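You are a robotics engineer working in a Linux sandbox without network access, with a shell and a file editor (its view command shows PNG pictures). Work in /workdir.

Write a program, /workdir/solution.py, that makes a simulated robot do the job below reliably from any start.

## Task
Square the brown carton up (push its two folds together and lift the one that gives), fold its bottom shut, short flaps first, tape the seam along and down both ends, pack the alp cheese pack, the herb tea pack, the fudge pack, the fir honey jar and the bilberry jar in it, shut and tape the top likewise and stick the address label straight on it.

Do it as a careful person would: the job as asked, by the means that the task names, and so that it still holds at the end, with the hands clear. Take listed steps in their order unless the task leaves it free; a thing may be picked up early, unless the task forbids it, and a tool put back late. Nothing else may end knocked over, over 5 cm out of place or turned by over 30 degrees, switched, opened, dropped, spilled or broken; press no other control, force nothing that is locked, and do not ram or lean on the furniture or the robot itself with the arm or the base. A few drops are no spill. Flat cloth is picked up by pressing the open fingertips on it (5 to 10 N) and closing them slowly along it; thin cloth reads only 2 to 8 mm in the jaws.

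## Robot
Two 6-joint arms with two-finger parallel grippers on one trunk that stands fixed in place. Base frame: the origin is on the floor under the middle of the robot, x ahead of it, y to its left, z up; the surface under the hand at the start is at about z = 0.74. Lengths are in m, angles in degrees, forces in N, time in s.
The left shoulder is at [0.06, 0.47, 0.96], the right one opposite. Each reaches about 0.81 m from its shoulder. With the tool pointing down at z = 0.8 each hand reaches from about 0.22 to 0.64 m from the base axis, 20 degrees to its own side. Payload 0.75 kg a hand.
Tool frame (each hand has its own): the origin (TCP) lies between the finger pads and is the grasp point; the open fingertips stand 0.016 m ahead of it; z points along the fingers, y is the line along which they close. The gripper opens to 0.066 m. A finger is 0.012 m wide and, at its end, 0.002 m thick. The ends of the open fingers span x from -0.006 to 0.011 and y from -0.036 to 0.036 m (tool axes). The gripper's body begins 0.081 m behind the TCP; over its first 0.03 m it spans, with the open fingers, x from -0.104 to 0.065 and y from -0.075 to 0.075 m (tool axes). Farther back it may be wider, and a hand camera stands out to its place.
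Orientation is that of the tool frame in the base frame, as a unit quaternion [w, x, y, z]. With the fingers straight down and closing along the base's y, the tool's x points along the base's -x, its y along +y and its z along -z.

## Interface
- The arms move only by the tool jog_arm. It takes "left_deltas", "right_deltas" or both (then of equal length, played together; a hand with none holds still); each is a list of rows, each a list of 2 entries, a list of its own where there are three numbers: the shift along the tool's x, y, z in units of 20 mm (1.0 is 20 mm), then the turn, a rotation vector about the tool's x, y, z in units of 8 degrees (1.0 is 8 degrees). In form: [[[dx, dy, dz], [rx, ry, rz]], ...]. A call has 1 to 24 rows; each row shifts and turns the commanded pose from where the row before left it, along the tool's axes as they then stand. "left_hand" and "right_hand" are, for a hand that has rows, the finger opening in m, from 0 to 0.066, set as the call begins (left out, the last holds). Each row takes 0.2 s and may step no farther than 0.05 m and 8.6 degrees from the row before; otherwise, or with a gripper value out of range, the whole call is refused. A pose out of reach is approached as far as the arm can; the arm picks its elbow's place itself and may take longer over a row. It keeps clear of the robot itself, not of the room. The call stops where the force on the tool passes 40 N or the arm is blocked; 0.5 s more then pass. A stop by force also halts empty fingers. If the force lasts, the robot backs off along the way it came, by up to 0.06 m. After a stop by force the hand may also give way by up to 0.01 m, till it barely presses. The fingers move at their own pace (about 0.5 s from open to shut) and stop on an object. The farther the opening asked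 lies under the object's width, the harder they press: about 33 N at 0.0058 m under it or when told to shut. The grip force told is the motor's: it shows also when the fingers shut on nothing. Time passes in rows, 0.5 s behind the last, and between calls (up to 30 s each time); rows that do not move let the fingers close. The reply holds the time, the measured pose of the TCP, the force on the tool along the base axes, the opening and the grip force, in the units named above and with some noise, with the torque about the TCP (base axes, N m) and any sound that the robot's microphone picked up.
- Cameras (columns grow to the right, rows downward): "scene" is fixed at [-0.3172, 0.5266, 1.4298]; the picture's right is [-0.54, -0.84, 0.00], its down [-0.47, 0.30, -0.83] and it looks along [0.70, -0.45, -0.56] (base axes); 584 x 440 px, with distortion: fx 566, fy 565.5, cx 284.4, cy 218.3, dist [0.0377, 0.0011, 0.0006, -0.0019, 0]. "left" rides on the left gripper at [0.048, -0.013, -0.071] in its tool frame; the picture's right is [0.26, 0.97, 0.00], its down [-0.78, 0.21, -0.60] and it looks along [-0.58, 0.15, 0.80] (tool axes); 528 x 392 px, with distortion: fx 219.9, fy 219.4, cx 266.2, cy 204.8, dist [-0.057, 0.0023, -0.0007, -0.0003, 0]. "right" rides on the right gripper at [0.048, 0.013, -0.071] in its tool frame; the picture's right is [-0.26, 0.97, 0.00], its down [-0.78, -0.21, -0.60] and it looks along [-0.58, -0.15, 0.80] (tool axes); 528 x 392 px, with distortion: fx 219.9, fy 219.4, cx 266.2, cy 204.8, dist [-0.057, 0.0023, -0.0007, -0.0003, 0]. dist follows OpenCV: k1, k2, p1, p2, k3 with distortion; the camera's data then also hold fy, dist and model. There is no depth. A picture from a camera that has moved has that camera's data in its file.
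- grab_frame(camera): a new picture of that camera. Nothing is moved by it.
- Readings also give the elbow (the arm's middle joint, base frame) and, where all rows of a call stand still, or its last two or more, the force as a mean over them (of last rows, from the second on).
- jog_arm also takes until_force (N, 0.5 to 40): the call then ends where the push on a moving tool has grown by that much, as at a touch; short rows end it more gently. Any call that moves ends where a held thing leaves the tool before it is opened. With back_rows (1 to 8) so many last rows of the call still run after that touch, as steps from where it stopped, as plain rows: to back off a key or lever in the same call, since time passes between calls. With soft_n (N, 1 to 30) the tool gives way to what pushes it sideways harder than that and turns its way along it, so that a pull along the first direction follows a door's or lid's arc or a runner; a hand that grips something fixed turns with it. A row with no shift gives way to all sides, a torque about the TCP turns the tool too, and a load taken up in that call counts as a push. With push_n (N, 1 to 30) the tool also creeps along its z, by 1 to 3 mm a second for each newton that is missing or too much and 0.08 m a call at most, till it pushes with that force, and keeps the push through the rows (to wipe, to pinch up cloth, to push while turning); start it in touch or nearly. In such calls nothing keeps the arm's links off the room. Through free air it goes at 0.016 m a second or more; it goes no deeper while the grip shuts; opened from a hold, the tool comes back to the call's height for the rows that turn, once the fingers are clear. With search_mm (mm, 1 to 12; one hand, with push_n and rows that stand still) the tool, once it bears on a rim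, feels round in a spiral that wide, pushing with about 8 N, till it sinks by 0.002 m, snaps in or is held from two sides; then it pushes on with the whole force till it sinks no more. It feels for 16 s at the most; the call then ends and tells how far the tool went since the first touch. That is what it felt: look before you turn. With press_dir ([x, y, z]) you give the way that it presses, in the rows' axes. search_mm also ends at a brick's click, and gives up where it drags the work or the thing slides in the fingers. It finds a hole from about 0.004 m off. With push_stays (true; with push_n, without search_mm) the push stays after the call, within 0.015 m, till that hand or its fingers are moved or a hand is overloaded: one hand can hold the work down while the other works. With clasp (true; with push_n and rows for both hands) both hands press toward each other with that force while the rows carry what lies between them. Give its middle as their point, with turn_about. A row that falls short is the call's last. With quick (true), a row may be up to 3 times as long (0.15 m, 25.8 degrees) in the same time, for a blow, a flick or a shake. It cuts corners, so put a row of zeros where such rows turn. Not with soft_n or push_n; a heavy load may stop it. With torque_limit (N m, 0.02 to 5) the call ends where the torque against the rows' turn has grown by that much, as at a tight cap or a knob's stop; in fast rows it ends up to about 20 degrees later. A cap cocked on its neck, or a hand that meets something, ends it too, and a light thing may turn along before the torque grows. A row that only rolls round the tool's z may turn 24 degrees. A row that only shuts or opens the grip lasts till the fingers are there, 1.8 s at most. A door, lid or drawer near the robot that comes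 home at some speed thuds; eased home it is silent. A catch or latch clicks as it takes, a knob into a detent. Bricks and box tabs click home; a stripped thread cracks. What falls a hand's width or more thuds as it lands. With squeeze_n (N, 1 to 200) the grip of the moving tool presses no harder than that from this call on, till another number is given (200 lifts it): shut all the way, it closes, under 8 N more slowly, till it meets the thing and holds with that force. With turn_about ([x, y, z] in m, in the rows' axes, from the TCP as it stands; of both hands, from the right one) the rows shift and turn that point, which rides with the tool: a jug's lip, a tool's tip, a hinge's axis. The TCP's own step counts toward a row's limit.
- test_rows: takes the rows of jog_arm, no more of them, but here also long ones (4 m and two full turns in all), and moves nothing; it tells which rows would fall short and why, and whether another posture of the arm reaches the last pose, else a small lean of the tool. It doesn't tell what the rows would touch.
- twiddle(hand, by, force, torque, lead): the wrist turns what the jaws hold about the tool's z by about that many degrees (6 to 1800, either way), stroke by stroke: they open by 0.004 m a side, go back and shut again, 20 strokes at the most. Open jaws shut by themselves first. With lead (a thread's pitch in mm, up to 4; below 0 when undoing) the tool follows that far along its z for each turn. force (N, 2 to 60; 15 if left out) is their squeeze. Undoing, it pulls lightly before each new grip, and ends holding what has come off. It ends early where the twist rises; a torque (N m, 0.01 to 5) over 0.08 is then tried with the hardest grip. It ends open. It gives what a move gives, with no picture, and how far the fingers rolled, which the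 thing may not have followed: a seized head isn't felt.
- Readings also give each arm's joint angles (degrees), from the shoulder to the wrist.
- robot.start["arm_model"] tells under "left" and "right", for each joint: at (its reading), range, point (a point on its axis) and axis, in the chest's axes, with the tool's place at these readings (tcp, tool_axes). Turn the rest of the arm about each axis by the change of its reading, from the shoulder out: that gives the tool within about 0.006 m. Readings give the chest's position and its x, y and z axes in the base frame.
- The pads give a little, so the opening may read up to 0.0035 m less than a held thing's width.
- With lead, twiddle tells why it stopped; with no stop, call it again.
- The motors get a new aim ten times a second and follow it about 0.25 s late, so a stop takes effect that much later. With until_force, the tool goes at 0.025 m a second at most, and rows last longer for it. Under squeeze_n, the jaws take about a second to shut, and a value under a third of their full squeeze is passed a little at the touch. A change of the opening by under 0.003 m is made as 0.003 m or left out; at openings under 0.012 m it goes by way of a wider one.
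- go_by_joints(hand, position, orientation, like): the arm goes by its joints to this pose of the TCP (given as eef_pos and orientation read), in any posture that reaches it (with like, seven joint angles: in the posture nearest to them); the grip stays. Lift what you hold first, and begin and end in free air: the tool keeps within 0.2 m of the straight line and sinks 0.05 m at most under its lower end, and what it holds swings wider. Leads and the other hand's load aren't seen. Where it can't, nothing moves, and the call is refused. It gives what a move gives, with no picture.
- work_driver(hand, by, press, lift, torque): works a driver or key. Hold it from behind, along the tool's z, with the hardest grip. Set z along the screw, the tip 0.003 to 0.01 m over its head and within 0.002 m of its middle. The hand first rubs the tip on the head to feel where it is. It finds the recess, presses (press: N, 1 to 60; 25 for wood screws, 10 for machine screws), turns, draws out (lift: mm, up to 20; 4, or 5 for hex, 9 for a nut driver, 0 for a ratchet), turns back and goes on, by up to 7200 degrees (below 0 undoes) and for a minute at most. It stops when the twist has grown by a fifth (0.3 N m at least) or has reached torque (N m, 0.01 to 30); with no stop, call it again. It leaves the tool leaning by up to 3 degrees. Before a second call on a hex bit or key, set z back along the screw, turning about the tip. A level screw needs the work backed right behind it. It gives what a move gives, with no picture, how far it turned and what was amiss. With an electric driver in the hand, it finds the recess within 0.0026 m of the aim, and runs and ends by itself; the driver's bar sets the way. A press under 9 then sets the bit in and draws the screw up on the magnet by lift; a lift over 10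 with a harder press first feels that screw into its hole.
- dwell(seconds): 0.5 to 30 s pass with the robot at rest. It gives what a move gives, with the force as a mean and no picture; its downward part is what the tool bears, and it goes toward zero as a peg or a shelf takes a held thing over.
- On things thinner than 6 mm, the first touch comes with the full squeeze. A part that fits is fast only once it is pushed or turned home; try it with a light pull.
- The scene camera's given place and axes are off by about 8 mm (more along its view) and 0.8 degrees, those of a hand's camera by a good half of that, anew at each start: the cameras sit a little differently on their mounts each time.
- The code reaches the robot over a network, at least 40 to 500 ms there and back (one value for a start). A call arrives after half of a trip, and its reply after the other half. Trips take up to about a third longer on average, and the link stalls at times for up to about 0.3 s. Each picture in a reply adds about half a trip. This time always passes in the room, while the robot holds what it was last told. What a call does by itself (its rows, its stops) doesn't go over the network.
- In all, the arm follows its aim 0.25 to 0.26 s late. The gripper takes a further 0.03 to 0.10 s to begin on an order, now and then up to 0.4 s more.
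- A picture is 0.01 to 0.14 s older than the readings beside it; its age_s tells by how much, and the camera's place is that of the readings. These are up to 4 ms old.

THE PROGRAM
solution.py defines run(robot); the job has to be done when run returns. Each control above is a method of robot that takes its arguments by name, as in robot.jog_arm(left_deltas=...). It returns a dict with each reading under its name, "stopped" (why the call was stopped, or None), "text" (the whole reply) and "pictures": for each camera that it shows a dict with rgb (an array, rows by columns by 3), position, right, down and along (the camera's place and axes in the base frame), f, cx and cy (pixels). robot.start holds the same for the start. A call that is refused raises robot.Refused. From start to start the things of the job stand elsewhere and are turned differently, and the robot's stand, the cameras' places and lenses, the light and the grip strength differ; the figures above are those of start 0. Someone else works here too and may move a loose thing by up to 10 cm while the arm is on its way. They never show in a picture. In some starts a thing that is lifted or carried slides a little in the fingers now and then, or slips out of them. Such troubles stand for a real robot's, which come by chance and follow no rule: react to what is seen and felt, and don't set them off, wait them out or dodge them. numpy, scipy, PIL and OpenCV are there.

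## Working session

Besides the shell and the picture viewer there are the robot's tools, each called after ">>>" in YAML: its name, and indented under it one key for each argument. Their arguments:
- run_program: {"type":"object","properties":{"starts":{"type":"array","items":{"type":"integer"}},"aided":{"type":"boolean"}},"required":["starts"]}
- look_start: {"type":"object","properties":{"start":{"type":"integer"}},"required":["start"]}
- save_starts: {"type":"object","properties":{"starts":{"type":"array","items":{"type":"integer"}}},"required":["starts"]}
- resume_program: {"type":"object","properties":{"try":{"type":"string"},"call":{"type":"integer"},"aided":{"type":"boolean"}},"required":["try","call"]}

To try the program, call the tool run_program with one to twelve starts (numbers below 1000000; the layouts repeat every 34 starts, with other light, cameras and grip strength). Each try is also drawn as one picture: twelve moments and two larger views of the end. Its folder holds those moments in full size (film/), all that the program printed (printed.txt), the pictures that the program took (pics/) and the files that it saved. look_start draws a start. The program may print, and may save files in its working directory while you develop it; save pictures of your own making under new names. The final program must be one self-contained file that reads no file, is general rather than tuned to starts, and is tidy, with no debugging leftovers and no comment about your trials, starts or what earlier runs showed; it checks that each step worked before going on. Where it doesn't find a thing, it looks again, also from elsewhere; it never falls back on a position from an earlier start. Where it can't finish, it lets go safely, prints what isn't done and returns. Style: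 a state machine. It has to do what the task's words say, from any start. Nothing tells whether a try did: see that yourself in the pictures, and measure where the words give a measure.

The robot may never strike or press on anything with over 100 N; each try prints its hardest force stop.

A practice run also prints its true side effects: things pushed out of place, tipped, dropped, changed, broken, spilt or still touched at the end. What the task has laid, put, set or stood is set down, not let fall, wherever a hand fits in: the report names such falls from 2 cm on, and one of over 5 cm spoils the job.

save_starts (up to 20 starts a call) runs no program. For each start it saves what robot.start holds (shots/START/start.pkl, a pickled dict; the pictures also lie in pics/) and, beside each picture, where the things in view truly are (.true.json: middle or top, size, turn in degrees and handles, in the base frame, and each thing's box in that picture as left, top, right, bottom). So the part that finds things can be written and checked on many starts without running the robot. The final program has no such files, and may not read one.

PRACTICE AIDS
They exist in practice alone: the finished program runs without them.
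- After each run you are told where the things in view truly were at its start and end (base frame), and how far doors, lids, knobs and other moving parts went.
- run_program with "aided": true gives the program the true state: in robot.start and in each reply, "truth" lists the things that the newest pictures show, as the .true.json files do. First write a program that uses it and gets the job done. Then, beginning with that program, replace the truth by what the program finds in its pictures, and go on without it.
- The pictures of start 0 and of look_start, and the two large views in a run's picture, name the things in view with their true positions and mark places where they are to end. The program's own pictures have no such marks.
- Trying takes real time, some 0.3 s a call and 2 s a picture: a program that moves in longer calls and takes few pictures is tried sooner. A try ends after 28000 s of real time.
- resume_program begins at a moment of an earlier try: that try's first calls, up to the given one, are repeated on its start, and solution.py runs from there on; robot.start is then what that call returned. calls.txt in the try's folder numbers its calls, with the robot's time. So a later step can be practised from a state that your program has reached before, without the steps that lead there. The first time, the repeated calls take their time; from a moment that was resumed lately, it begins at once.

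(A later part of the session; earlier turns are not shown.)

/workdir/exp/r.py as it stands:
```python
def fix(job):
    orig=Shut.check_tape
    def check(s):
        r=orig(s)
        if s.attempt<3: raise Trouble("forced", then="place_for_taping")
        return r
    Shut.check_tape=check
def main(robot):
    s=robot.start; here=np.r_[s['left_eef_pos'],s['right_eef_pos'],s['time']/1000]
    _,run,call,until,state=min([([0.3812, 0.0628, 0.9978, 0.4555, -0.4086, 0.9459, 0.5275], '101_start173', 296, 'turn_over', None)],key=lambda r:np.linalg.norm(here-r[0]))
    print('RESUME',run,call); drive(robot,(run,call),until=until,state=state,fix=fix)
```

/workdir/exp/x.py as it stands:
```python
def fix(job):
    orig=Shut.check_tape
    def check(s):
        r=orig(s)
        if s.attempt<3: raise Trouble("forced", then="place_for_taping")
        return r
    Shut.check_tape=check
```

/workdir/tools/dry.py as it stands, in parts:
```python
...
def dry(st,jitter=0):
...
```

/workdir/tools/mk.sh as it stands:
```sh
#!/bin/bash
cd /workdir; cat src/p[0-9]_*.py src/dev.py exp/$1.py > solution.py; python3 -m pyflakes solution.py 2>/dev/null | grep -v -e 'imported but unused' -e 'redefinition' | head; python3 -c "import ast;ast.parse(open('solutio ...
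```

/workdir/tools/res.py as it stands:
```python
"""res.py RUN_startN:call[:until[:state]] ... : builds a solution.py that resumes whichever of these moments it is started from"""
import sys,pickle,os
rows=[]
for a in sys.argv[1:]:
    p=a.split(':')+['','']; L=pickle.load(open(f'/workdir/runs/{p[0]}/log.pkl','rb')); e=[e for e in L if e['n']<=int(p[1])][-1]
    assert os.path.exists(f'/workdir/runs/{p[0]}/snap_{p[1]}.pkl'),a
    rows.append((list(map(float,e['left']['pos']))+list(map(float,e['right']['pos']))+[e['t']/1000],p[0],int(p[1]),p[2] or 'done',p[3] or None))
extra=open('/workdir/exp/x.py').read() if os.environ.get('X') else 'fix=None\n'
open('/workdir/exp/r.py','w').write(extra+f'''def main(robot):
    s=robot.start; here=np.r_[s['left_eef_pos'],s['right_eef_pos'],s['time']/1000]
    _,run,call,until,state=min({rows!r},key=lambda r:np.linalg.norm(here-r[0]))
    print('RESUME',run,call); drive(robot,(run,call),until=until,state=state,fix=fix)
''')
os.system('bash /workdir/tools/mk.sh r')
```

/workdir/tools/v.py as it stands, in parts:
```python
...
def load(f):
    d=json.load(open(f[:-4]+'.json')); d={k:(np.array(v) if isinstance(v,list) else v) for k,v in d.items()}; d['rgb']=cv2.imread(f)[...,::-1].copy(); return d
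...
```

```bash
cd /workdir && python3 tools/res.py 105_start180:218:return_gun 105_start180:682:place_for_taping 105_start182:633:place_for_taping 105_start182:64:stand_up; python3 -m pyflakes solution.py | grep -v "imported but\|redefinition" | head
```

```text
python3.13: No module named pyflakes
```

>>> resume_program:
  try: "105_start182"
  call: 64
  aided: true

```text
start 182: the program ran to its end; ended at 174 s after 40 calls; force stops 0; side effects: none; picture: runs/106_start182/film.png
truly, at the start (base frame, m): brown carton middle [0.342, 0.028, 0.742], turned -82.0 degrees; alp cheese pack middle [0.288, 0.393, 0.761], turned 41.0 degrees; brown carton inside top [0.293, 0.022, 0.828], turned -82.0 degrees; herb tea pack middle [0.377, 0.245, 0.762], turned -91.0 degrees; fudge pack middle [0.43, 0.492, 0.756], turned -9.0 degrees; fir honey jar middle [0.479, 0.237, 0.764], turned 52.0 degrees; bilberry jar middle [0.442, 0.367, 0.764], turned -133.0 degrees; address label middle [0.435, -0.548, 0.815], turned -57.0 degrees; brown carton left bottom flap middle [0.244, 0.051, 0.749], turned to 0.0 degrees (shut 90.0, open 0.0); brown carton front bottom flap middle [0.244, 0.015, 0.742], turned to 0.0 degrees (shut 90.0, open 0.0); brown carton left wall middle [0.338, 0.063, 0.749], turned to 2.0 degrees (shut 90.0, open 0.0); brown carton back bottom flap middle [0.267, -0.153, 0.752], turned to 0.0 degrees (shut 90.0, open 0.0); brown carton back wall middle [0.365, -0.14, 0.752], turned to 178.0 degrees (shut 90.0, open 0.0); brown carton left top flap middle [0.432, 0.076, 0.749], turned to 0.0 degrees (shut 90.0, open 0.0); brown carton front top flap middle [0.44, 0.041, 0.742], turned to 0.0 degrees (shut 90.0, open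 0.0); brown carton back top flap middle [0.462, -0.127, 0.752], turned to 0.0 degrees (shut 90.0, open 0.0)
truly, at the end (base frame, m): brown carton middle [0.361, -0.04, 0.742], turned -83.0 degrees; alp cheese pack middle [0.288, 0.393, 0.761], turned 41.0 degrees; herb tea pack middle [0.377, 0.245, 0.762], turned -91.0 degrees; fudge pack middle [0.43, 0.492, 0.756], turned -9.0 degrees; fir honey jar middle [0.479, 0.237, 0.764], turned 52.0 degrees; bilberry jar middle [0.442, 0.367, 0.764], turned -133.0 degrees; address label middle [0.435, -0.548, 0.815], turned -57.0 degrees; brown carton back wall middle [0.361, -0.038, 0.915], turned to 89.3 degrees (shut 90.0, open 0.0); brown carton back bottom flap middle [0.263, -0.05, 0.915], turned to 0.1 degrees (shut 90.0, open 0.0); brown carton back top flap middle [0.459, -0.025, 0.915], turned to 0.1 degrees (shut 90.0, open 0.0); brown carton left wall middle [0.345, 0.082, 0.829], turned to 90.7 degrees (shut 90.0, open 0.0); brown carton left top flap middle [0.439, 0.094, 0.829], turned to 0.0 degrees (shut 90.0, open 0.0); brown carton right wall middle [0.376, -0.16, 0.829], turned to 90.7 degrees (shut 90.0, open 0.0); brown carton left bottom flap middle [0.251, 0.07, 0.829], turned to 0.0 degrees (shut 90.0, open 0.0); brown carton right bottom flap middle [0.282, -0.172, 0.829], turned to -0.0 degrees (shut 90.0, open 0.0); brown carton right top flap middle [0.471, -0.147, 0.829], turned to -0.0 degrees (shut 90.0, open 0.0)
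truly, parts that move: brown carton left bottom flap turns from 90 (shut) to 0 (open) degrees: 0 at the start, 0 to 0 on the way, 0 at the end; brown carton front bottom flap turns from 90 (shut) to 0 (open) degrees: 0 at the start, 0 to 0 on the way, 0 at the end; brown carton left wall turns from 90 (shut) to 0 (open) degrees: 2 at the start, 2 to 135 on the way, 90.7 at the end; brown carton back bottom flap turns from 90 (shut) to 0 (open) degrees: 0 at the start, 0 to 0.1 on the way, 0.1 at the end; brown carton back wall turns from 90 (shut) to 0 (open) degrees: 178 at the start, 45 to 178 on the way, 89.3 at the end; brown carton left top flap turns from 90 (shut) to 0 (open) degrees: 0 at the start, 0 to 0 on the way, 0 at the end; brown carton front top flap turns from 90 (shut) to 0 (open) degrees: 0 at the start, 0 to 0.1 on the way, 0 at the end; brown carton back top flap turns from 90 (shut) to 0 (open) degrees: 0 at the start, 0 to 0.1 on the way, 0.1 at the end
```

>>> resume_program:
  try: "105_start180"
  call: 218
  aided: true

```text
start 180: the program ran to its end; ended at 464 s after 88 calls; force stops 0; side effects: w tape gun is still touched; picture: runs/107_start180/film.png
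truly, at the start (base frame, m): alp cheese pack middle [0.343, 0.199, 0.761], turned -110.0 degrees; brown carton inside top [0.418, -0.015, 0.828], turned -90.0 degrees; herb tea pack middle [0.473, 0.191, 0.762], turned 85.0 degrees; fudge pack middle [0.599, 0.232, 0.756], turned -145.0 degrees; fir honey jar middle [0.36, 0.374, 0.764], turned 95.0 degrees; bilberry jar middle [0.532, 0.353, 0.764], turned 41.0 degrees; address label middle [0.443, -0.55, 0.815], turned -90.0 degrees; brown carton front bottom flap middle [0.369, -0.015, 0.742], turned to 0.0 degrees (shut 90.0, open 0.0); brown carton left bottom flap middle [0.373, 0.02, 0.749], turned to 0.0 degrees (shut 90.0, open 0.0); brown carton back bottom flap middle [0.369, -0.185, 0.752], turned to 0.0 degrees (shut 90.0, open 0.0); brown carton right bottom flap middle [0.373, -0.22, 0.745], turned to -0.0 degrees (shut 90.0, open 0.0); brown carton left wall middle [0.468, 0.02, 0.749], turned to 2.0 degrees (shut 90.0, open 0.0); brown carton back wall middle [0.468, -0.185, 0.752], turned to 178.0 degrees (shut 90.0, open 0.0); brown carton right wall middle [0.468, -0.22, 0.745], turned to 2.0 degrees (shut 90.0, open 0.0); brown carton left top flap middle [0.563, 0.02, 0.749], turned to 0.0 degrees (shut 90.0, open 0.0); brown carton front top flap middle [0.567, -0.015, 0.742], turned to 0.0 degrees (shut 90.0, open 0.0)
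truly, at the end (base frame, m): brown carton middle [0.315, -0.127, 0.881], turned -28.0 degrees; alp cheese pack middle [0.411, 0.271, 0.761], turned -112.0 degrees; brown carton inside top [0.356, -0.051, 0.931], turned -28.0 degrees; herb tea pack middle [0.474, 0.199, 0.762], turned 87.0 degrees; fudge pack middle [0.599, 0.232, 0.756], turned -145.0 degrees; fir honey jar middle [0.36, 0.374, 0.764], turned 95.0 degrees; bilberry jar middle [0.532, 0.353, 0.764], turned 41.0 degrees; address label middle [0.443, -0.55, 0.815], turned -90.0 degrees; brown carton back bottom flap middle [0.382, -0.015, 0.937], turned to 90.3 degrees (shut 90.0, open 0.0); red tape gun middle [0.245, 0.011, 1.15], turned -31.0 degrees; brown carton back wall middle [0.402, 0.023, 0.881], turned to 92.2 degrees (shut 90.0, open 0.0); brown carton left bottom flap middle [0.288, -0.017, 0.933], turned to 90.0 degrees (shut 90.0, open 0.0); brown carton right bottom flap middle [0.429, -0.087, 0.933], turned to 90.0 degrees (shut 90.0, open 0.0); brown carton front bottom flap middle [0.336, -0.089, 0.937], turned to 90.2 degrees (shut 90.0, open 0.0); brown carton left wall middle [0.251, 0.005, 0.881], turned to 87.8 degrees (shut 90.0, open 0.0); brown carton right wall middle [0.467, -0.109, 0.881], turned to 87.8 degrees (shut 90.0, open 0.0)
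truly, parts that move: brown carton front bottom flap turns from 90 (shut) to 0 (open) degrees: 0 at the start, -1.5 to 90.3 on the way, 90.2 at the end; brown carton left bottom flap turns from 90 (shut) to 0 (open) degrees: 0 at the start, 0 to 139.6 on the way, 90 at the end; brown carton back bottom flap turns from 90 (shut) to 0 (open) degrees: 0 at the start, -2.6 to 90.3 on the way, 90.3 at the end; brown carton right bottom flap turns from 90 (shut) to 0 (open) degrees: -0 at the start, -0 to 148.4 on the way, 90 at the end; brown carton left wall turns from 90 (shut) to 0 (open) degrees: 2 at the start, 2 to 135 on the way, 87.8 at the end; brown carton back wall turns from 90 (shut) to 0 (open) degrees: 178 at the start, 45 to 178 on the way, 92.2 at the end; brown carton right wall turns from 90 (shut) to 0 (open) degrees: 2 at the start, 2 to 135 on the way, 87.8 at the end; brown carton left top flap turns from 90 (shut) to 0 (open) degrees: 0 at the start, 0 to 1.1 on the way, 1.1 at the end
```

>>> resume_program:
  try: "105_start180"
  call: 682
  aided: true

```text
start 180: the program ran to its end; ended at 1129 s after 37 calls; force stops 0; side effects: none; picture: runs/108_start180/film.png
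truly, at the start (base frame, m): alp cheese pack middle [0.343, 0.199, 0.761], turned -110.0 degrees; brown carton inside top [0.418, -0.015, 0.828], turned -90.0 degrees; herb tea pack middle [0.473, 0.191, 0.762], turned 85.0 degrees; fudge pack middle [0.599, 0.232, 0.756], turned -145.0 degrees; fir honey jar middle [0.36, 0.374, 0.764], turned 95.0 degrees; bilberry jar middle [0.532, 0.353, 0.764], turned 41.0 degrees; address label middle [0.443, -0.55, 0.815], turned -90.0 degrees; brown carton front bottom flap middle [0.369, -0.015, 0.742], turned to 0.0 degrees (shut 90.0, open 0.0); brown carton left bottom flap middle [0.373, 0.02, 0.749], turned to 0.0 degrees (shut 90.0, open 0.0); brown carton back bottom flap middle [0.369, -0.185, 0.752], turned to 0.0 degrees (shut 90.0, open 0.0); brown carton right bottom flap middle [0.373, -0.22, 0.745], turned to -0.0 degrees (shut 90.0, open 0.0); brown carton left wall middle [0.468, 0.02, 0.749], turned to 2.0 degrees (shut 90.0, open 0.0); brown carton back wall middle [0.468, -0.185, 0.752], turned to 178.0 degrees (shut 90.0, open 0.0); brown carton right wall middle [0.468, -0.22, 0.745], turned to 2.0 degrees (shut 90.0, open 0.0); brown carton left top flap middle [0.563, 0.02, 0.749], turned to 0.0 degrees (shut 90.0, open 0.0); brown carton front top flap middle [0.567, -0.015, 0.742], turned to 0.0 degrees (shut 90.0, open 0.0)
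truly, at the end (base frame, m): brown carton middle [0.396, 0.065, 0.797], turned -25.0 degrees; alp cheese pack middle [0.436, -0.019, 0.768], turned -28.0 degrees; herb tea pack middle [0.313, 0.043, 0.77], turned -117.0 degrees; fudge pack middle [0.338, -0.044, 0.761], turned 64.0 degrees; fir honey jar middle [0.401, -0.083, 0.772], turned -51.0 degrees; address label middle [0.443, -0.55, 0.815], turned -90.0 degrees; brown carton back top flap middle [0.341, -0.064, 0.881], turned to 50.2 degrees (shut 90.0, open 0.0); brown carton front top flap middle [0.382, 0.035, 0.881], turned to 49.6 degrees (shut 90.0, open 0.0); brown carton left top flap middle [0.291, 0.02, 0.85], turned to 88.7 degrees (shut 90.0, open 0.0); brown carton right top flap middle [0.432, -0.049, 0.85], turned to 88.7 degrees (shut 90.0, open 0.0); brown carton left wall middle [0.251, 0.037, 0.797], turned to 88.2 degrees (shut 90.0, open 0.0); brown carton back wall middle [0.327, -0.094, 0.797], turned to 91.8 degrees (shut 90.0, open 0.0); brown carton right wall middle [0.472, -0.067, 0.797], turned to 88.2 degrees (shut 90.0, open 0.0); brown carton left bottom flap middle [0.291, 0.02, 0.745], turned to 89.7 degrees (shut 90.0, open 0.0); brown carton front bottom flap middle [0.378, 0.026, 0.742], turned to 90.0 degrees (shut 90.0, open 0.0); brown carton back bottom flap middle [0.345, -0.055, 0.742], turned to 90.0 degrees (shut 90.0, open 0.0)
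truly, parts that move: brown carton front bottom flap turns from 90 (shut) to 0 (open) degrees: 0 at the start, 0 to 90.3 on the way, 90 at the end; brown carton left bottom flap turns from 90 (shut) to 0 (open) degrees: 0 at the start, 0 to 90 on the way, 89.7 at the end; brown carton back bottom flap turns from 90 (shut) to 0 (open) degrees: 0 at the start, 0 to 90.3 on the way, 90 at the end; brown carton right bottom flap turns from 90 (shut) to 0 (open) degrees: -0 at the start, -0 to 90 on the way, 89.7 at the end; brown carton left wall turns from 90 (shut) to 0 (open) degrees: 2 at the start, 2 to 88.2 on the way, 88.2 at the end; brown carton back wall turns from 90 (shut) to 0 (open) degrees: 178 at the start, 91.8 to 178 on the way, 91.8 at the end; brown carton right wall turns from 90 (shut) to 0 (open) degrees: 2 at the start, 2 to 88.2 on the way, 88.2 at the end; brown carton left top flap turns from 90 (shut) to 0 (open) degrees: 0 at the start, -85.2 to 125.1 on the way, 88.7 at the end
```

>>> resume_program:
  try: "105_start182"
  call: 633
  aided: true

```text
start 182: the program ran to its end; ended at 1273 s after 126 calls; force stops 4, the hardest at 47 N; side effects: w jam was dropped, not set down; bilberry jar was let fall 9 cm into its place; picture: runs/109_start182/film.png
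truly, at the start (base frame, m): brown carton middle [0.342, 0.028, 0.742], turned -82.0 degrees; alp cheese pack middle [0.288, 0.393, 0.761], turned 41.0 degrees; brown carton inside top [0.293, 0.022, 0.828], turned -82.0 degrees; herb tea pack middle [0.377, 0.245, 0.762], turned -91.0 degrees; fudge pack middle [0.43, 0.492, 0.756], turned -9.0 degrees; fir honey jar middle [0.479, 0.237, 0.764], turned 52.0 degrees; bilberry jar middle [0.442, 0.367, 0.764], turned -133.0 degrees; address label middle [0.435, -0.548, 0.815], turned -57.0 degrees; brown carton left bottom flap middle [0.244, 0.051, 0.749], turned to 0.0 degrees (shut 90.0, open 0.0); brown carton front bottom flap middle [0.244, 0.015, 0.742], turned to 0.0 degrees (shut 90.0, open 0.0); brown carton left wall middle [0.338, 0.063, 0.749], turned to 2.0 degrees (shut 90.0, open 0.0); brown carton back bottom flap middle [0.267, -0.153, 0.752], turned to 0.0 degrees (shut 90.0, open 0.0); brown carton back wall middle [0.365, -0.14, 0.752], turned to 178.0 degrees (shut 90.0, open 0.0); brown carton left top flap middle [0.432, 0.076, 0.749], turned to 0.0 degrees (shut 90.0, open 0.0); brown carton front top flap middle [0.44, 0.041, 0.742], turned to 0.0 degrees (shut 90.0, open 0.0); brown carton back top flap middle [0.462, -0.127, 0.752], turned to 0.0 degrees (shut 90.0, open 0.0)
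truly, at the end (base frame, m): brown carton middle [0.391, 0.028, 0.797], turned -17.0 degrees; alp cheese pack middle [0.451, -0.031, 0.768], turned 166.0 degrees; fudge pack middle [0.342, -0.088, 0.759], turned -108.0 degrees; fir honey jar middle [0.48, 0.237, 0.765], turned 54.0 degrees; address label middle [0.435, -0.548, 0.815], turned -57.0 degrees; brown carton back top flap middle [0.346, -0.105, 0.88], turned to 50.9 degrees (shut 90.0, open 0.0); brown carton front top flap middle [0.382, -0.004, 0.881], turned to 49.4 degrees (shut 90.0, open 0.0); brown carton left top flap middle [0.288, -0.033, 0.85], turned to 88.6 degrees (shut 90.0, open 0.0); brown carton right top flap middle [0.44, -0.076, 0.85], turned to 88.6 degrees (shut 90.0, open 0.0); brown carton back wall middle [0.337, -0.137, 0.797], turned to 88.5 degrees (shut 90.0, open 0.0); brown carton left wall middle [0.247, -0.02, 0.797], turned to 91.5 degrees (shut 90.0, open 0.0); brown carton right wall middle [0.481, -0.09, 0.797], turned to 91.5 degrees (shut 90.0, open 0.0); brown carton back bottom flap middle [0.349, -0.096, 0.742], turned to 90.0 degrees (shut 90.0, open 0.0); brown carton right bottom flap middle [0.44, -0.076, 0.745], turned to 89.7 degrees (shut 90.0, open 0.0); red tape gun middle [0.38, -0.381, 0.769], turned 1.0 degrees
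truly, parts that move: brown carton left bottom flap turns from 90 (shut) to 0 (open) degrees: 0 at the start, -0.8 to 148.1 on the way, 89.7 at the end; brown carton front bottom flap turns from 90 (shut) to 0 (open) degrees: 0 at the start, -0.6 to 90.4 on the way, 90 at the end; brown carton left wall turns from 90 (shut) to 0 (open) degrees: 2 at the start, 2 to 135 on the way, 91.5 at the end; brown carton back bottom flap turns from 90 (shut) to 0 (open) degrees: 0 at the start, -2.6 to 90.3 on the way, 90 at the end; brown carton back wall turns from 90 (shut) to 0 (open) degrees: 178 at the start, 45 to 178 on the way, 88.5 at the end; brown carton left top flap turns from 90 (shut) to 0 (open) degrees: 0 at the start, -83.4 to 125.7 on the way, 88.6 at the end; brown carton front top flap turns from 90 (shut) to 0 (open) degrees: 0 at the start, -80.8 to 90.3 on the way, 49.4 at the end; brown carton back top flap turns from 90 (shut) to 0 (open) degrees: 0 at the start, -83.1 to 90.3 on the way, 50.9 at the end
```

```bash
cd /workdir; for r in 106_start182 107_start180 108_start180 109_start182; do echo "== $r"; grep -E "RESUME|While|stuck|Giving|EXC|dict_v|held" runs/$r/printed.txt | cut -c1-190; done; grep -E "^\[[0-9]+ [0-9]+s\] \[-0.1[34]" runs/107_start180/printed.txt | cut -c1-130 | head -16; cat tmp/dry_N1.txt | cut -c1-110 | grep -v " ok" | head -40
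```

```text
== 106_start182
RESUME 105_start182 64
[64 107s] dict_values([(-0.025, 35, 0, 0), (0.018, 0, 0, 0, 15)])
[78 125s] stuck [-10.1 16 18 ]
== 107_start180
RESUME 105_start180 218
== 108_start180
RESUME 105_start180 682
[686 1067s] dict_values([(-0.024, 0.35, 180), (0, 0.65, -0.25, 0)]) 1.06
[699 1094s] held [0.361 -0.015 0.797] az 154 up 1.00 bB90 bT82 bW92 fB90 fT-46 lT107 rB90 rT103 rW88 [array([-3., 2., -8]), array([1., -1., -0])]
[706 1104s] dict_values([(0, 0.35, 0.5, 270), (0, 0.35, -0.25, 90)]) 0.7
[713 1122s] held [0.362 -0.015 0.797] az 154 up 1.00 bB90 bT90 bW92 fT90 lT90 rB90 rT90 rW88 [array([6., 6., 0]), array([-0., 0., -3])]
== 109_start182
RESUME 105_start182 633
[637 1057s] dict_values([(-0.024, 0.35, 180), (0, 0.65, -0.25, 0)]) 1.06
[654 1084s] held [0.39 0.026 0.798] az 172 up 1.00 bB90 bT-13 bW92 fB90 lB90 lW88 rB90 rT-46 rW88 [array([-2., 6., -9]), array([-1., -2., -4])]
While trying to fold the long flaps: the long flap does not stay over the short ones.
While trying to fold the short flaps: the right arm has no way to get there.
[678 1121s] dict_values([(35, 8, 180), (48, 8, 0)]) 1.75
While trying to fold the short flaps: the arm stopped: stopped in row 16 (left hand): the force on the tool passed its limit at 40 N (the readings are from after the stop); the commanded pos
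[701 1162s] dict_values([(0, 0.35, 0, 90), (0, 0.1, 0.5, 270)]) 0.95
[712 1192s] held [0.364 -0.054 0.797] az 164 up 1.00 bW88 fB90 fT-33 lB90 lT126 lW92 rB90 rT116 rW92 [array([1., -1., 3]), array([-3., 10., 8])]
[723 1209s] dict_values([(-0.024, 0.35, 180), (0, 0.65, -0.25, 0)]) 2.2
[737 1236s] held [0.363 -0.053 0.797] az 164 up 1.00 bB90 bT86 bW88 fB90 fT-44 lT106 rB90 rT100 rW92 [array([1., 4., -3]), array([2., -2., -2])]
[744 1244s] dict_values([(0, 0.35, 0.5, 270), (0, 0.35, -0.25, 90)]) 0.81
[753 1266s] held [0.364 -0.055 0.797] az 163 up 1.00 bB90 bT90 bW88 fB90 fT90 lT90 lW92 rB90 rT90 rW92 [array([4., 3., 1]), array([1., -1., -1])]
[230 389s] [-0.148 -0.058 -3 ] true [-149 -3 -48] own [-147 -1 -54] box [360 -57 882] 151 90 F [-1 -1 -2] [-3 3 19]
[233 393s] [-0.136 -0.042 -3 ] true [-137 0 -52] own [-115 1 -51] box [359 -57 883] 151 90 F [-4 0 -7] [-0 1 20]
[235 395s] [-0.136 -0.008 0 ] true [-135 -4 -15] own [-113 -3 -15] box [359 -57 883] 151 90 F [-5 -1 -5] [2 1 21]
[237 396s] [-0.148 -0.012 0 ] true [-152 -6 -13] own [-147 -3 -14] box [359 -57 883] 151 90 F [4 6 -8] [-1 2 19]
[239 398s] [-0.148 -0.058 -3 ] true [-153 -2 -58] own [-148 -2 -60] box [359 -57 883] 151 90 F [-1 -1 -3] [-2 2 19]
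[241 401s] [-0.136 -0.042 -3 ] true [-136 3 -56] own [-110 2 -49] box [358 -57 883] 151 90 F [-6 -2 -8] [2 2 20]
[243 403s] [-0.136 -0.008 0 ] rip true [-136 0 -20] own [-109 -0 -16] box [358 -57 883] 151 90 F [-5 1 -8] [4 0 20]
[245 404s] [-0.136 -0.002 0 ] true [-135 -0 -15] own [-109 -2 -11] box [358 -57 883] 151 90 F [-2 5 -9] [3 2 20]
[247 405s] [-0.136 0 0 ] true [-136 -1 -10] own [-108 -2 -5] box [358 -57 883] 151 90 F [-1 6 -9] [4 -0 21]
[249 406s] [-0.136 0.003 0 ] true [-135 -2 -5] own [-109 -1 -1] box [357 -57 884] 151 90 F [-1 8 -8] [3 1 21]
[251 407s] [-0.136 0.006 0 ] true [-135 -1 -3] own [-108 -2 2] box [358 -57 884] 151 90 F [-1 7 -9] [3 1 20]
[253 408s] [-0.136 0.008 0 ] true [-136 -2 -2] own [-108 -2 4] box [357 -57 884] 151 90 F [-1 6 -9] [4 1 21]
[255 409s] [-0.132 0.01 0 ] true [-134 3 -0] own [-108 1 5] box [357 -57 884] 151 90 F [-6 1 -7] [5 1 21]
0 47s drag[  4  -6 -16.] mgun7.8/-16 (35,-5,158 c0.0 s0.0 g0.0) slide (37,-2,155 c0.0 s0.0 g0.0) rgun0.0/-4
1 43s (35,-6,156 c0.0 s0.0 g0.0) (37,-2,156 c0.1 s0.0 g0.0)
2 42s drag[  4  -1 -16.] mgun4.0/-8 slide (39,-6,150 c0.0 s0.1 g0.0) (40,-1,152 c0.2 s0.0 g0.0) (65, 35, 0)
3 34s aside:alp  aside:fudg mgun1.0/-16 (36,-5,154 c0.0 s0.0 g0.0) (37,-2,152 c0.2 s0.0 g0.0) rgun0.0/-12
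4 36s drag[ 14  -2 -16.] (35,-5,154 c0.0 s0.0 g0.0) (37,-1,156 c0.0 s0.0 g0.0)
5 50s aside:bilb drag[ 8  0 -8.] mgun2.8/-0 slide (35,-3,155 c0.0 s0.0 g0.0) slide (37,-1,155 c0.0 s0.0 g0.0)
6 53s drag[ 6  0 -8.] mgun3.0/0 slide (41,-9,145 c0.0 s0.0 g0.0) (41,-6,156 c0.0 s0.0 g0.0)
7 32s mgun3.6/-0 (36,-6,156 c0.0 s0.0 g0.0) (37,-2,154 c0.0 s0.0 g0.0) FAIL peel_label1/5: the right arm has n
8 57s aside:fudg aside:fir  drag[ 10   2 -24.] mgun4.1/-16 slide (35,-5,155 c0.0 s0.0 g0.0) (38,-2,160 c0.4 s0
9 40s drag[ 0  0 -8.] mgun0.0/-8 (35,-4,156 c0.0 s0.0 g0.0) (37,-2,152 c0.2 s0.0 g0.0) rgun0.0/-8
10 50s drag[-2  0  8.] mgun2.0/-16 (36,-5,157 c0.2 s0.0 g0.0) (37,-2,154 c0.0 s0.0 g0.0) rgun0.0/-12
11 36s aside:herb mgun2.2/-8 (35,-5,159 c0.0 s0.0 g0.0) (36,-2,153 c0.3 s0.0 g0.0) rgun0.0/-4
12 52s drag[  8  -1 -16.] mgun3.6/-8 (35,-5,157 c0.0 s0.0 g0.0) (38,-2,152 c0.1 s0.0 g0.0)
13 33s (35,-4,159 c0.3 s0.0 g0.0) (38,-3,155 c0.0 s0.0 g0.0) (65, 35, 0)
14 48s drag[ 4  0 -8.] mgun8.5/-24 (33,-2,157 c0.0 s0.0 g0.0) (36,2,157 c0.9 s0.0 g0.0) rgun1.2/-0
15 48s drag[4 0 8.] mgun3.6/-8 (36,-6,153 c0.0 s0.0 g0.0) (36,-2,154 c0.5 s0.0 g0.0)
16 30s aside:fudg mgun1.0/-8 (39,-9,153 c0.1 s0.3 g0.0) (40,-3,154 c0.0 s0.0 g0.0) rgun0.0/-4
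17 40s drag[ 2 -1 -8.] mgun4.0/-8 slide (37,-6,150 c0.0 s0.1 g0.0) (38,-2,159 c0.0 s0.0 g0.0)
18 39s drag[6 0 0.] (34,-4,155 c0.0 s0.0 g0.0) (37,-2,153 c0.0 s0.0 g0.0)
19 36s mgun6.4/-8 slide (39,-5,150 c0.2 s1.2 g0.2) slide (41,-3,150 c0.2 s0.1 g0.0) rgun6.4/-8 (65, 35, 0) sli
20 40s mgun7.0/-8 slide (33,-2,158 c0.0 s0.0 g0.0) (36,1,159 c0.7 s0.0 g0.0) rgun2.4/-16
21 47s drag[  4  -2 -16.] (34,-5,156 c0.0 s0.0 g0.0) (36,-3,157 c0.3 s0.0 g0.0)
22 41s drag[  8  -3 -24.] mgun5.4/-16 (38,-7,150 c0.0 s0.0 g0.1) (38,-2,155 c0.0 s0.0 g0.0) (65, 35, 0)
23 33s mgun2.2/-0 (35,-5,158 c0.0 s0.0 g0.0) (37,-2,154 c0.0 s0.0 g0.0)
24 42s drag[4 1 0.] mgun2.0/-0 (34,-5,154 c0.0 s0.0 g0.0) (37,-2,157 c0.1 s0.0 g0.0)
25 38s drag[2 0 0.] mgun2.2/-0 slide (35,-3,155 c0.0 s0.0 g0.0) (36,-2,152 c0.5 s0.0 g0.0)
26 31s (35,-5,159 c0.7 s0.0 g0.0) (37,-3,151 c0.2 s0.0 g0.0)
27 44s aside:alp  aside:herb drag[ 8  0 -8.] mgun8.2/-32 (37,-7,153 c0.0 s0.1 g0.0) (38,-2,158 c0.0 s0.0 g0.0)
28 45s drag[10  0 -8.] mgun2.8/-8 slide (35,-3,155 c0.0 s0.0 g0.0) (37,-1,158 c0.0 s0.0 g0.0)
29 50s drag[2 0 0.] mgun2.0/-8 (35,-5,154 c0.0 s0.0 g0.0) (37,-2,159 c0.0 s0.0 g0.0) rgun0.0/-8
30 46s aside:alp  drag[ 6  0 -8.] mgun4.5/-8 (35,-5,156 c0.0 s0.0 g0.0) (36,-2,153 c0.1 s0.0 g0.0)
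31 52s aside:fudg OVERLAP-1 (36,-4,156 c0.3 s0.0 g0.0) (36,-2,157 c0.2 s0.0 g0.0)
32 56s drag[ 0 -4 16.] mgun8.5/-24 slide (35,-5,155 c0.0 s0.0 g0.0) (38,-2,151 c0.6 s0.0 g0.0) rgun1.2/0
33 55s drag[ 6 -3 16.] mgun3.6/-8 (34,-4,155 c0.0 s0.0 g0.0) (38,-1,157 c0.0 s0.0 g0.0)
```

```bash
cd /workdir && grep -hE "FAIL|OVERLAP|FALLBACK|Error" tmp/dry_N1.txt tmp/dry_N2.txt | cut -c1-330; wc -l tmp/dry_N*.txt; ps aux | grep -c "dry.py"; bash tools/mk.sh j; tail -n 1 solution.py
```

```text
7 32s mgun3.6/-0 (36,-6,156 c0.0 s0.0 g0.0) (37,-2,154 c0.0 s0.0 g0.0) FAIL peel_label1/5: the right arm has no way to get there ['choose', 'ranked']
31 52s aside:fudg OVERLAP-1 (36,-4,156 c0.3 s0.0 g0.0) (36,-2,157 c0.2 s0.0 g0.0)
7 29s mgun3.6/0 (35,-6,156 c0.0 s0.0 g0.2) (38,-1,158 c0.1 s0.0 g0.0) FAIL peel_label1/5: the right arm has no way to get there ['choose', 'ranked']
33 42s drag[ 8 -1  8.] OVERLAP-4 slide (35,-3,155 c0.0 s0.0 g0.0) (37,-1,157 c0.1 s0.0 g0.0) (-75, 35, 0)
  34 tmp/dry_N1.txt
  34 tmp/dry_N2.txt
  68 total
1
def main(robot): drive(robot)
```

```bash
cd /workdir && cat src/p8_label.py; grep -n "peel_label\|jitter\|J=" tools/dry.py | cut -c1-260
```

```text
# ---------------------------------------------------------------- labelling

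LABEL_PLACE = vec(0, 0.04, TOP)
LABEL_BALLS = vec(*itertools.product((-0.03, 0.03), (-0.015, 0.015), (-0.01,), (0.04,)))


def pinch_point(yaw):
    """Where the label is taken: near one of the two corners that stand out from the feeder."""
    return vec(-0.046, -0.019 * np.sign(yaw), 0)


def pinching(yaw, pitch, roll):
    """The right hand at a corner of the label, in the label's frame."""
    return at_tip(pinch_point(yaw), spin(Z, yaw) @ spin(Y, pitch) @ axes_from(X, Z) @ spin(Z, roll))


def laid(yaw):
    """The label's frame on the carton, turned so that the corner in the hand lies toward the right arm."""
    return pose(LABEL_PLACE, spin(Z, 180 * (yaw > 0)))


class Label(Pack):
    """The steps that bring the address label from its feeder onto the carton."""

    pinch = None            # the hand's yaw, pitch and roll on the label, while it holds that
    pinched_at = None       # the hand's pose as it took it

    def peel_label(self):
        body, right, label = self.body, self.right, self.label
        self.find_thing(label, right)
        frame = label.frame @ pose(FEEDER * Z)

        def way(*option):
            grip = frame @ pinching(*option)
            return [shifted(grip, -0.035 * heading(label.place[2] + option[0])), grip] + [
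                shifted(grip, frame[:3, :3] @ (ahead, 0, up))
                for ahead, up in ((0, 0.01), (0.003, 0.025), (0.01, 0.045), (0.025, 0.07), (0.04, 0.1), (0.04, 0.16))]

        def dislike(yaw, pitch, roll):
            laying = self.carton.frame @ laid(yaw) @ pinching(yaw, pitch - 15, roll)
            cost = self.rate(right, [[shifted(laying, 0.1 * Z), laying]], self.blocks(carton=False), gap=0)[0][0]
            return cost + abs(abs(yaw) - 65) / 30 + (pitch - 35) / 20 + 0.3 * (yaw > 0)

        options = itertools.product((-65, -50, -75, -35, 65, 50, 75, 35), (35, 45), ROLLS)
        pinch = self.choose(right, way, options, self.blocks(label), dislike, gap=0.03)
        say('pinch', pinch)
        poses = way(*pinch)
        self.approach({right: poses[0]}, {right: 0.03}, {right: 0.06 * Z}, lambda: self.confirm_thing(label))
        body.trim(right)
        body.move({right: poses[1]}, step=0.008)
        body.grip(right, 0)
        body.move({right: poses[2:]}, step=0.008)
        self.pinch, self.pinched_at = pinch, poses[1]
        right.hold(np.linalg.inv(pinching(*pinch)), LABEL_BALLS, 0, 60)

    def release_label(self):
        self.pinch = None
        self.right.hold()

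    def return_label(self):
        """Lays the label back on its feeder."""
        self.approach({self.right: shifted(self.pinched_at, 0.005 * Z)}, {}, {self.right: 0.1 * Z}, step=0.008)
        self.body.grip(self.right, 0.012)
        self.release_label()
        self.body.move({self.right: self.right.target @ pose(-0.08 * Z)}, step=0.008)

    def sight_label(self, grip):
        """Sees the label hang from the right hand over the carton. Tells how it has slid in the fingers."""
        frame = self.right.where @ np.linalg.inv(grip)
        views = self.look(frame[:3, 3] - 0.05 * Z, 0.25, {self.left: range(90, 181, 15)}, elevations=(50, 65))

        def slid(x, y, twist, *droop):
            return pose(corner + (x, y, 0), rotation(droop) @ spin(Z, twist)) @ pose(-corner)

        corner, sag = pinch_point(self.pinch[0]), 32 * heading(0.88 * self.pinch[0] + 90)
        result = max((fit(views, lambda values: placed(frame @ slid(*values), LABEL), "white", np.r_[0, 0, twist, sag],
                          (0.005, 0.005, 8, 10, 10, 1e-3), 0.02, 0.005) for twist in (0, -18, 18)),
                     key=lambda result: result.support)
        say('hanging', result.values, round(result.support, 2), true_label(self))
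        if result.support < 0.25:
            self.release_label()
            raise Trouble("the label is not in the hand", then="peel_label")
        return slid(*result.values[:3], 0, 0, 0)

    def stick_label(self):
        """Lays the label on, and holds it down with the left hand while the right one draws out from under it."""
        body, right = self.body, self.right
        if self.pinch is None:
            return
        self.inspect(0.02, 1)
        yaw, pitch, roll = self.pinch
        frame, grip = self.carton.frame @ laid(yaw), pinching(yaw, pitch - 15, roll)
        self.travel({right: shifted(frame @ grip, 0.1 * Z)})
        hand = frame @ np.linalg.inv(self.sight_label(grip)) @ grip
        self.confirm_carton()
        body.move({right: shifted(hand, 0.06 * Z)})
        body.trim(right)
        body.move({right: shifted(hand, 0.006 * Z)}, step=0.006)
        self.release_label()
        self.press_down([at_tip(carry(laid(yaw), 0.035 * X), leaning(lean, toward) @ spin(Z, roll))
                         for lean in (35, 25, 45) for toward in (-60, -30) for roll in ROLLS], 0, 5, right.balls(right.aim))
        body.grip(right, 0.012)
        back = -heading(azimuth(hand[:3, 2]))
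        body.move({right: [shifted(hand, 0.008 * Z + 0.015 * back), shifted(hand, 0.008 * Z + 0.06 * back),
                           shifted(hand, 0.05 * Z + 0.1 * back)]}, step=0.006)
        self.lift_left()

    def find_label(self):
        """Where the label lies on the carton: how far along and across the seam, and its turn."""
        views = self.inspect(0.02, 1)

        def lying_on_top(values):
            return placed(self.carton.frame @ pose((*values[:2], TOP), spin(Z, values[2])), LABEL)

        result = fit(views, lying_on_top, "white", (*LABEL_PLACE[:2], 0), (0.02, 0.02, 12), 0.03, 0.005)
        say('label', result.values, round(result.support, 2), true_label(self))
        if result.support < 0.25:
            raise Trouble("the label does not show on the carton", then="peel_label")
        return result.values

    def press_label(self):
        """Dabs the label down all over, since a rub would drag the carton along, and checks how it lies."""
        body, right = self.body, self.right
        along, across, turn = self.find_label()
        frame = self.carton.frame @ pose((along, across, TOP), spin(Z, turn))
        self.travel({self.left: RESTING})

        def way(lean, roll):
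            return [frame @ at_tip(x * X, spin(Y, lean) @ DOWN @ spin(Z, roll)) for x in (0, 0.023, 0.046, -0.023, -0.046)]

        dabs = way(*self.choose(right, way, itertools.product((0, 15, 30), ROLLS), self.blocks(carton=False), gap=0.05))
        self.approach({right: shifted(dabs[0], 0.012 * Z)}, {right: 0.015}, {right: 0.05 * Z}, self.confirm_carton)
        for gap in 0.015, 0.052:
            body.grip(right, gap)
            for dab in dabs:
                body.move({right: [shifted(dab, 0.012 * Z), shifted(dab, 0.002 * Z)]}, step=0.012, rest=0)
                body.stay(right, rows=2, rest=2, push={right: -4 * Z})
                body.move({right: shifted(dab, 0.012 * Z)}, rows=2, rest=0, push={right: 0 * Z})
        body.move({right: shifted(right.target, 0.06 * Z)})
        turn = self.find_label()[2]
        if abs(turn) > 8:
            print(f"Not done: the label is on, but askew by {abs(turn):.0f} degrees.")
11:def dry(st,jitter=0):
12:    c=fake(st,Job); b=c.body; c.robot=types.SimpleNamespace(Refused=Refused); rng=np.random.default_rng(st+100*jitter); notes=[]; c.gun_home=None
36:        if jitter and c.moved: c.carton.frame=pose(c.carton.frame[:3,3]+(*rng.normal(0,0.004,2),0),spin(Z,rng.normal(0,1.5))@c.carton.frame[:3,:3])
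40:        if flap%2==0 and c.state=='fold_short_flaps' and not c.upright and s.upper[flap]>60 and jitter%2: return 76
71:        if s=='peel_label' and c.pinch[:2]!=(-65,35): notes.append(str(c.pinch))
```

```bash
cd /workdir && sed -n 1,34p tools/dry.py | cut -c1-250; sed -n 60,90p tools/dry.py | cut -c1-250; python3 - <<'E'
import json,glob
for s in range(34):
    T={}
    for f in glob.glob(f'/workdir/shots/{s}/pics/*.true.json'):
        d=json.load(open(f)); d=d if isinstance(d,list) else d.get('things',d)
        for t in d: T[t['name']]=t
    t=T.get('address label'); print(s,t and (t['centre'][:2],t['yaw']),end='; ')
E
```

```text
"""dry.py starts... : the whole job with perfect tracking and no perception, to find planning failures"""
import sys; sys.path.insert(0,'/workdir/tools')
exec(open('/workdir/tools/off.py').read())
import traceback
QUIET=os.environ.get('V') is None
_say=say
def say(*a):
    if not QUIET: _say(*a)
true_box=wall=lambda *a:''; true_gun=true_thing=true_label=lambda *a:''
class Refused(Exception): pass
def dry(st,jitter=0):
    c=fake(st,Job); b=c.body; c.robot=types.SimpleNamespace(Refused=Refused); rng=np.random.default_rng(st+100*jitter); notes=[]; c.gun_home=None
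    if os.environ.get('N'):
        g=np.random.default_rng(st+1000*int(os.environ['N'])); common=vec(*g.normal(0,0.006,2),0)
        c.flat=c.flat+common+g.normal(0,1,3)*(0.001,0.001,0.4); c.edge+=common[0]+g.normal(0,0.005); c.fixed[0].frame=shifted(c.fixed[0].frame,X*(common[0]+g.normal(0,0.008)))
        for t in c.loose: t.place=t.place+common+g.normal(0,1,3)*(0.002,0.002,0.6*(not t.is_jar))
    c.table=GRID[...,0]>c.edge
    c.minm=99
    def send(states,options):
        for arm,rows in states.items():
            m=arm.joints(arm.tool(rows[:,:6]))[1].min(); c.minm=min(c.minm,m)
            arm.sent,arm.aim,arm.drift,arm.push=np.split(rows[-1],[6,12,18]); arm.read=arm.aim.copy()
        b.reply['time']+=0.2*len(rows)+0.6
    b.send=send; b.reply=dict(time=0); b.force=lambda arm:-1.5*arm.push*(arm is b.right); b.feel=lambda d,*a:{arm:-0.004*Z for arm in d}
    for a in c.arms: a.read=a.aim=SURVEY[-1].copy(); a.sent=a.aim.copy()
    def opening(arm):
        if arm.gap>0: return arm.gap
        if c.taken and arm is c.left: return 2*c.taken.high[1]
        return 0.02 if arm is c.right else 0.003
    b.opening=opening; c.snap=lambda *n:[None]*len(n); c.confirm=lambda *a:None
    def find_lying():
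        centre=c.carton.frame[:3,3] if c.carton else on_table(*c.flat)[:3,3]; c.look_round(centre,0.36)
        if c.carton: c.carton=Carton(c.carton.frame,91); c.flat=flat_of(c.carton)
    c.find_lying=find_lying
    while c.state!='done':
        s=c.state; c.minm=99; c.moved=s in('stand_up','turn_over','fold_long_flaps','splay'); say('##',s)
        try: nxt=getattr(c,s)()
        except Trouble as e:
            notes.append(f"FAIL {s}{int(c.upright)}/{c.packed}: {e} {[f.name for f in traceback.extract_tb(e.__traceback__)][2:5]}"); break
        if c.minm<-5: notes.append(f'{s}{int(c.upright)} m{c.minm:.0f}')
        if s=='make_room' and (c.flat!=f0).any(): notes.append(f'drag{((c.flat-f0)*(100,100,1)).round()}'.replace('. ',' '))
        if s=='make_room':
            r=room(flat_outline(c.flat)+0.02*Z,c.gun.blocks)
            if r<0: notes.append(f'OVERLAP{r*1000:.0f}')
            if c.fallback: notes.append('FALLBACK')
        if s=='peel_label' and c.pinch[:2]!=(-65,35): notes.append(str(c.pinch))
        if s=='place_for_taping': f=c.carton.frame; notes.append(f"({f[0,3]*100:.0f},{f[1,3]*100:.0f},{azimuth(f[:3,0]):.0f} c{c.taping_costs([f])[0]:.1f} s{c.standing_costs([f])[0]:.1f} g{crowding(footprints([f]),gun_room(c.gun))[0]:.1f})")
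        if s in('make_room','return_gun','tidy_gun') and (s!='return_gun' or c.upright):
            off=np.linalg.inv(c.gun_home.block.frame)@c.gun.block.frame; t=f"gun{np.linalg.norm(off[:2,3])*100:.1f}/{azimuth(off[:3,0]):.0f}"
            if t!='gun0.0/0' and t!='gun0.0/-0' and (s!='tidy_gun' or t!=lastg): notes.append(s[0]+t)
            lastg=t
        if s==os.environ.get('U'): break
        order=[*STATES,'done']; c.state=nxt or order[order.index(s)+1]
    print(st,f'{time.process_time()-t0:.0f}s',*notes,flush=True); return c
if __name__=='__main__':
    for st in sys.argv[1:]: dry(int(st),int(os.environ.get('J',0)))
0 ([0.483, -0.588], -68.0); 1 ([0.393, -0.45], -90.0); 2 ([0.377, -0.448], -59.0); 3 ([0.443, -0.55], -90.0); 4 ([0.265, -0.484], -121.0); 5 ([0.343, -0.4], -90.0); 6 ([0.413, -0.53], -83.0); 7 ([0.255, -0.421], -99.0); 8 ([0.289, -0.568], -72.0); 9 ([0.393, -0.55], -90.0); 10 ([0.443, -0.55], -90.0); 11 ([0.461, -0.504], -100.0); 12 ([0.435, -0.548], -57.0); 13 ([0.308, -0.531], -77.0); 14 ([0.393, -0.35], -90.0); 15 ([0.393, -0.45], -90.0); 16 ([0.553, -0.518], -96.0); 17 ([0.46, -0.502], -110.0); 18 ([0.41, -0.445], -85.0); 19 ([0.527, -0.366], -110.0); 20 ([0.416, -0.368], -81.0); 21 ([0.437, -0.524], -90.0); 22 ([0.301, -0.423], -79.0); 23 ([0.393, -0.45], -90.0); 24 ([0.485, -0.485], -88.0); 25 ([0.393, -0.4], -90.0); 26 ([0.396, -0.58], -114.0); 27 ([0.32, -0.553], -94.0); 28 ([0.358, -0.372], -88.0); 29 ([0.443, -0.55], -90.0); 30 ([0.343, -0.5], -90.0); 31 ([0.563, -0.563], -80.0); 32 ([0.443, -0.4], -90.0); 33 ([0.316, -0.456], -94.0); 
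```

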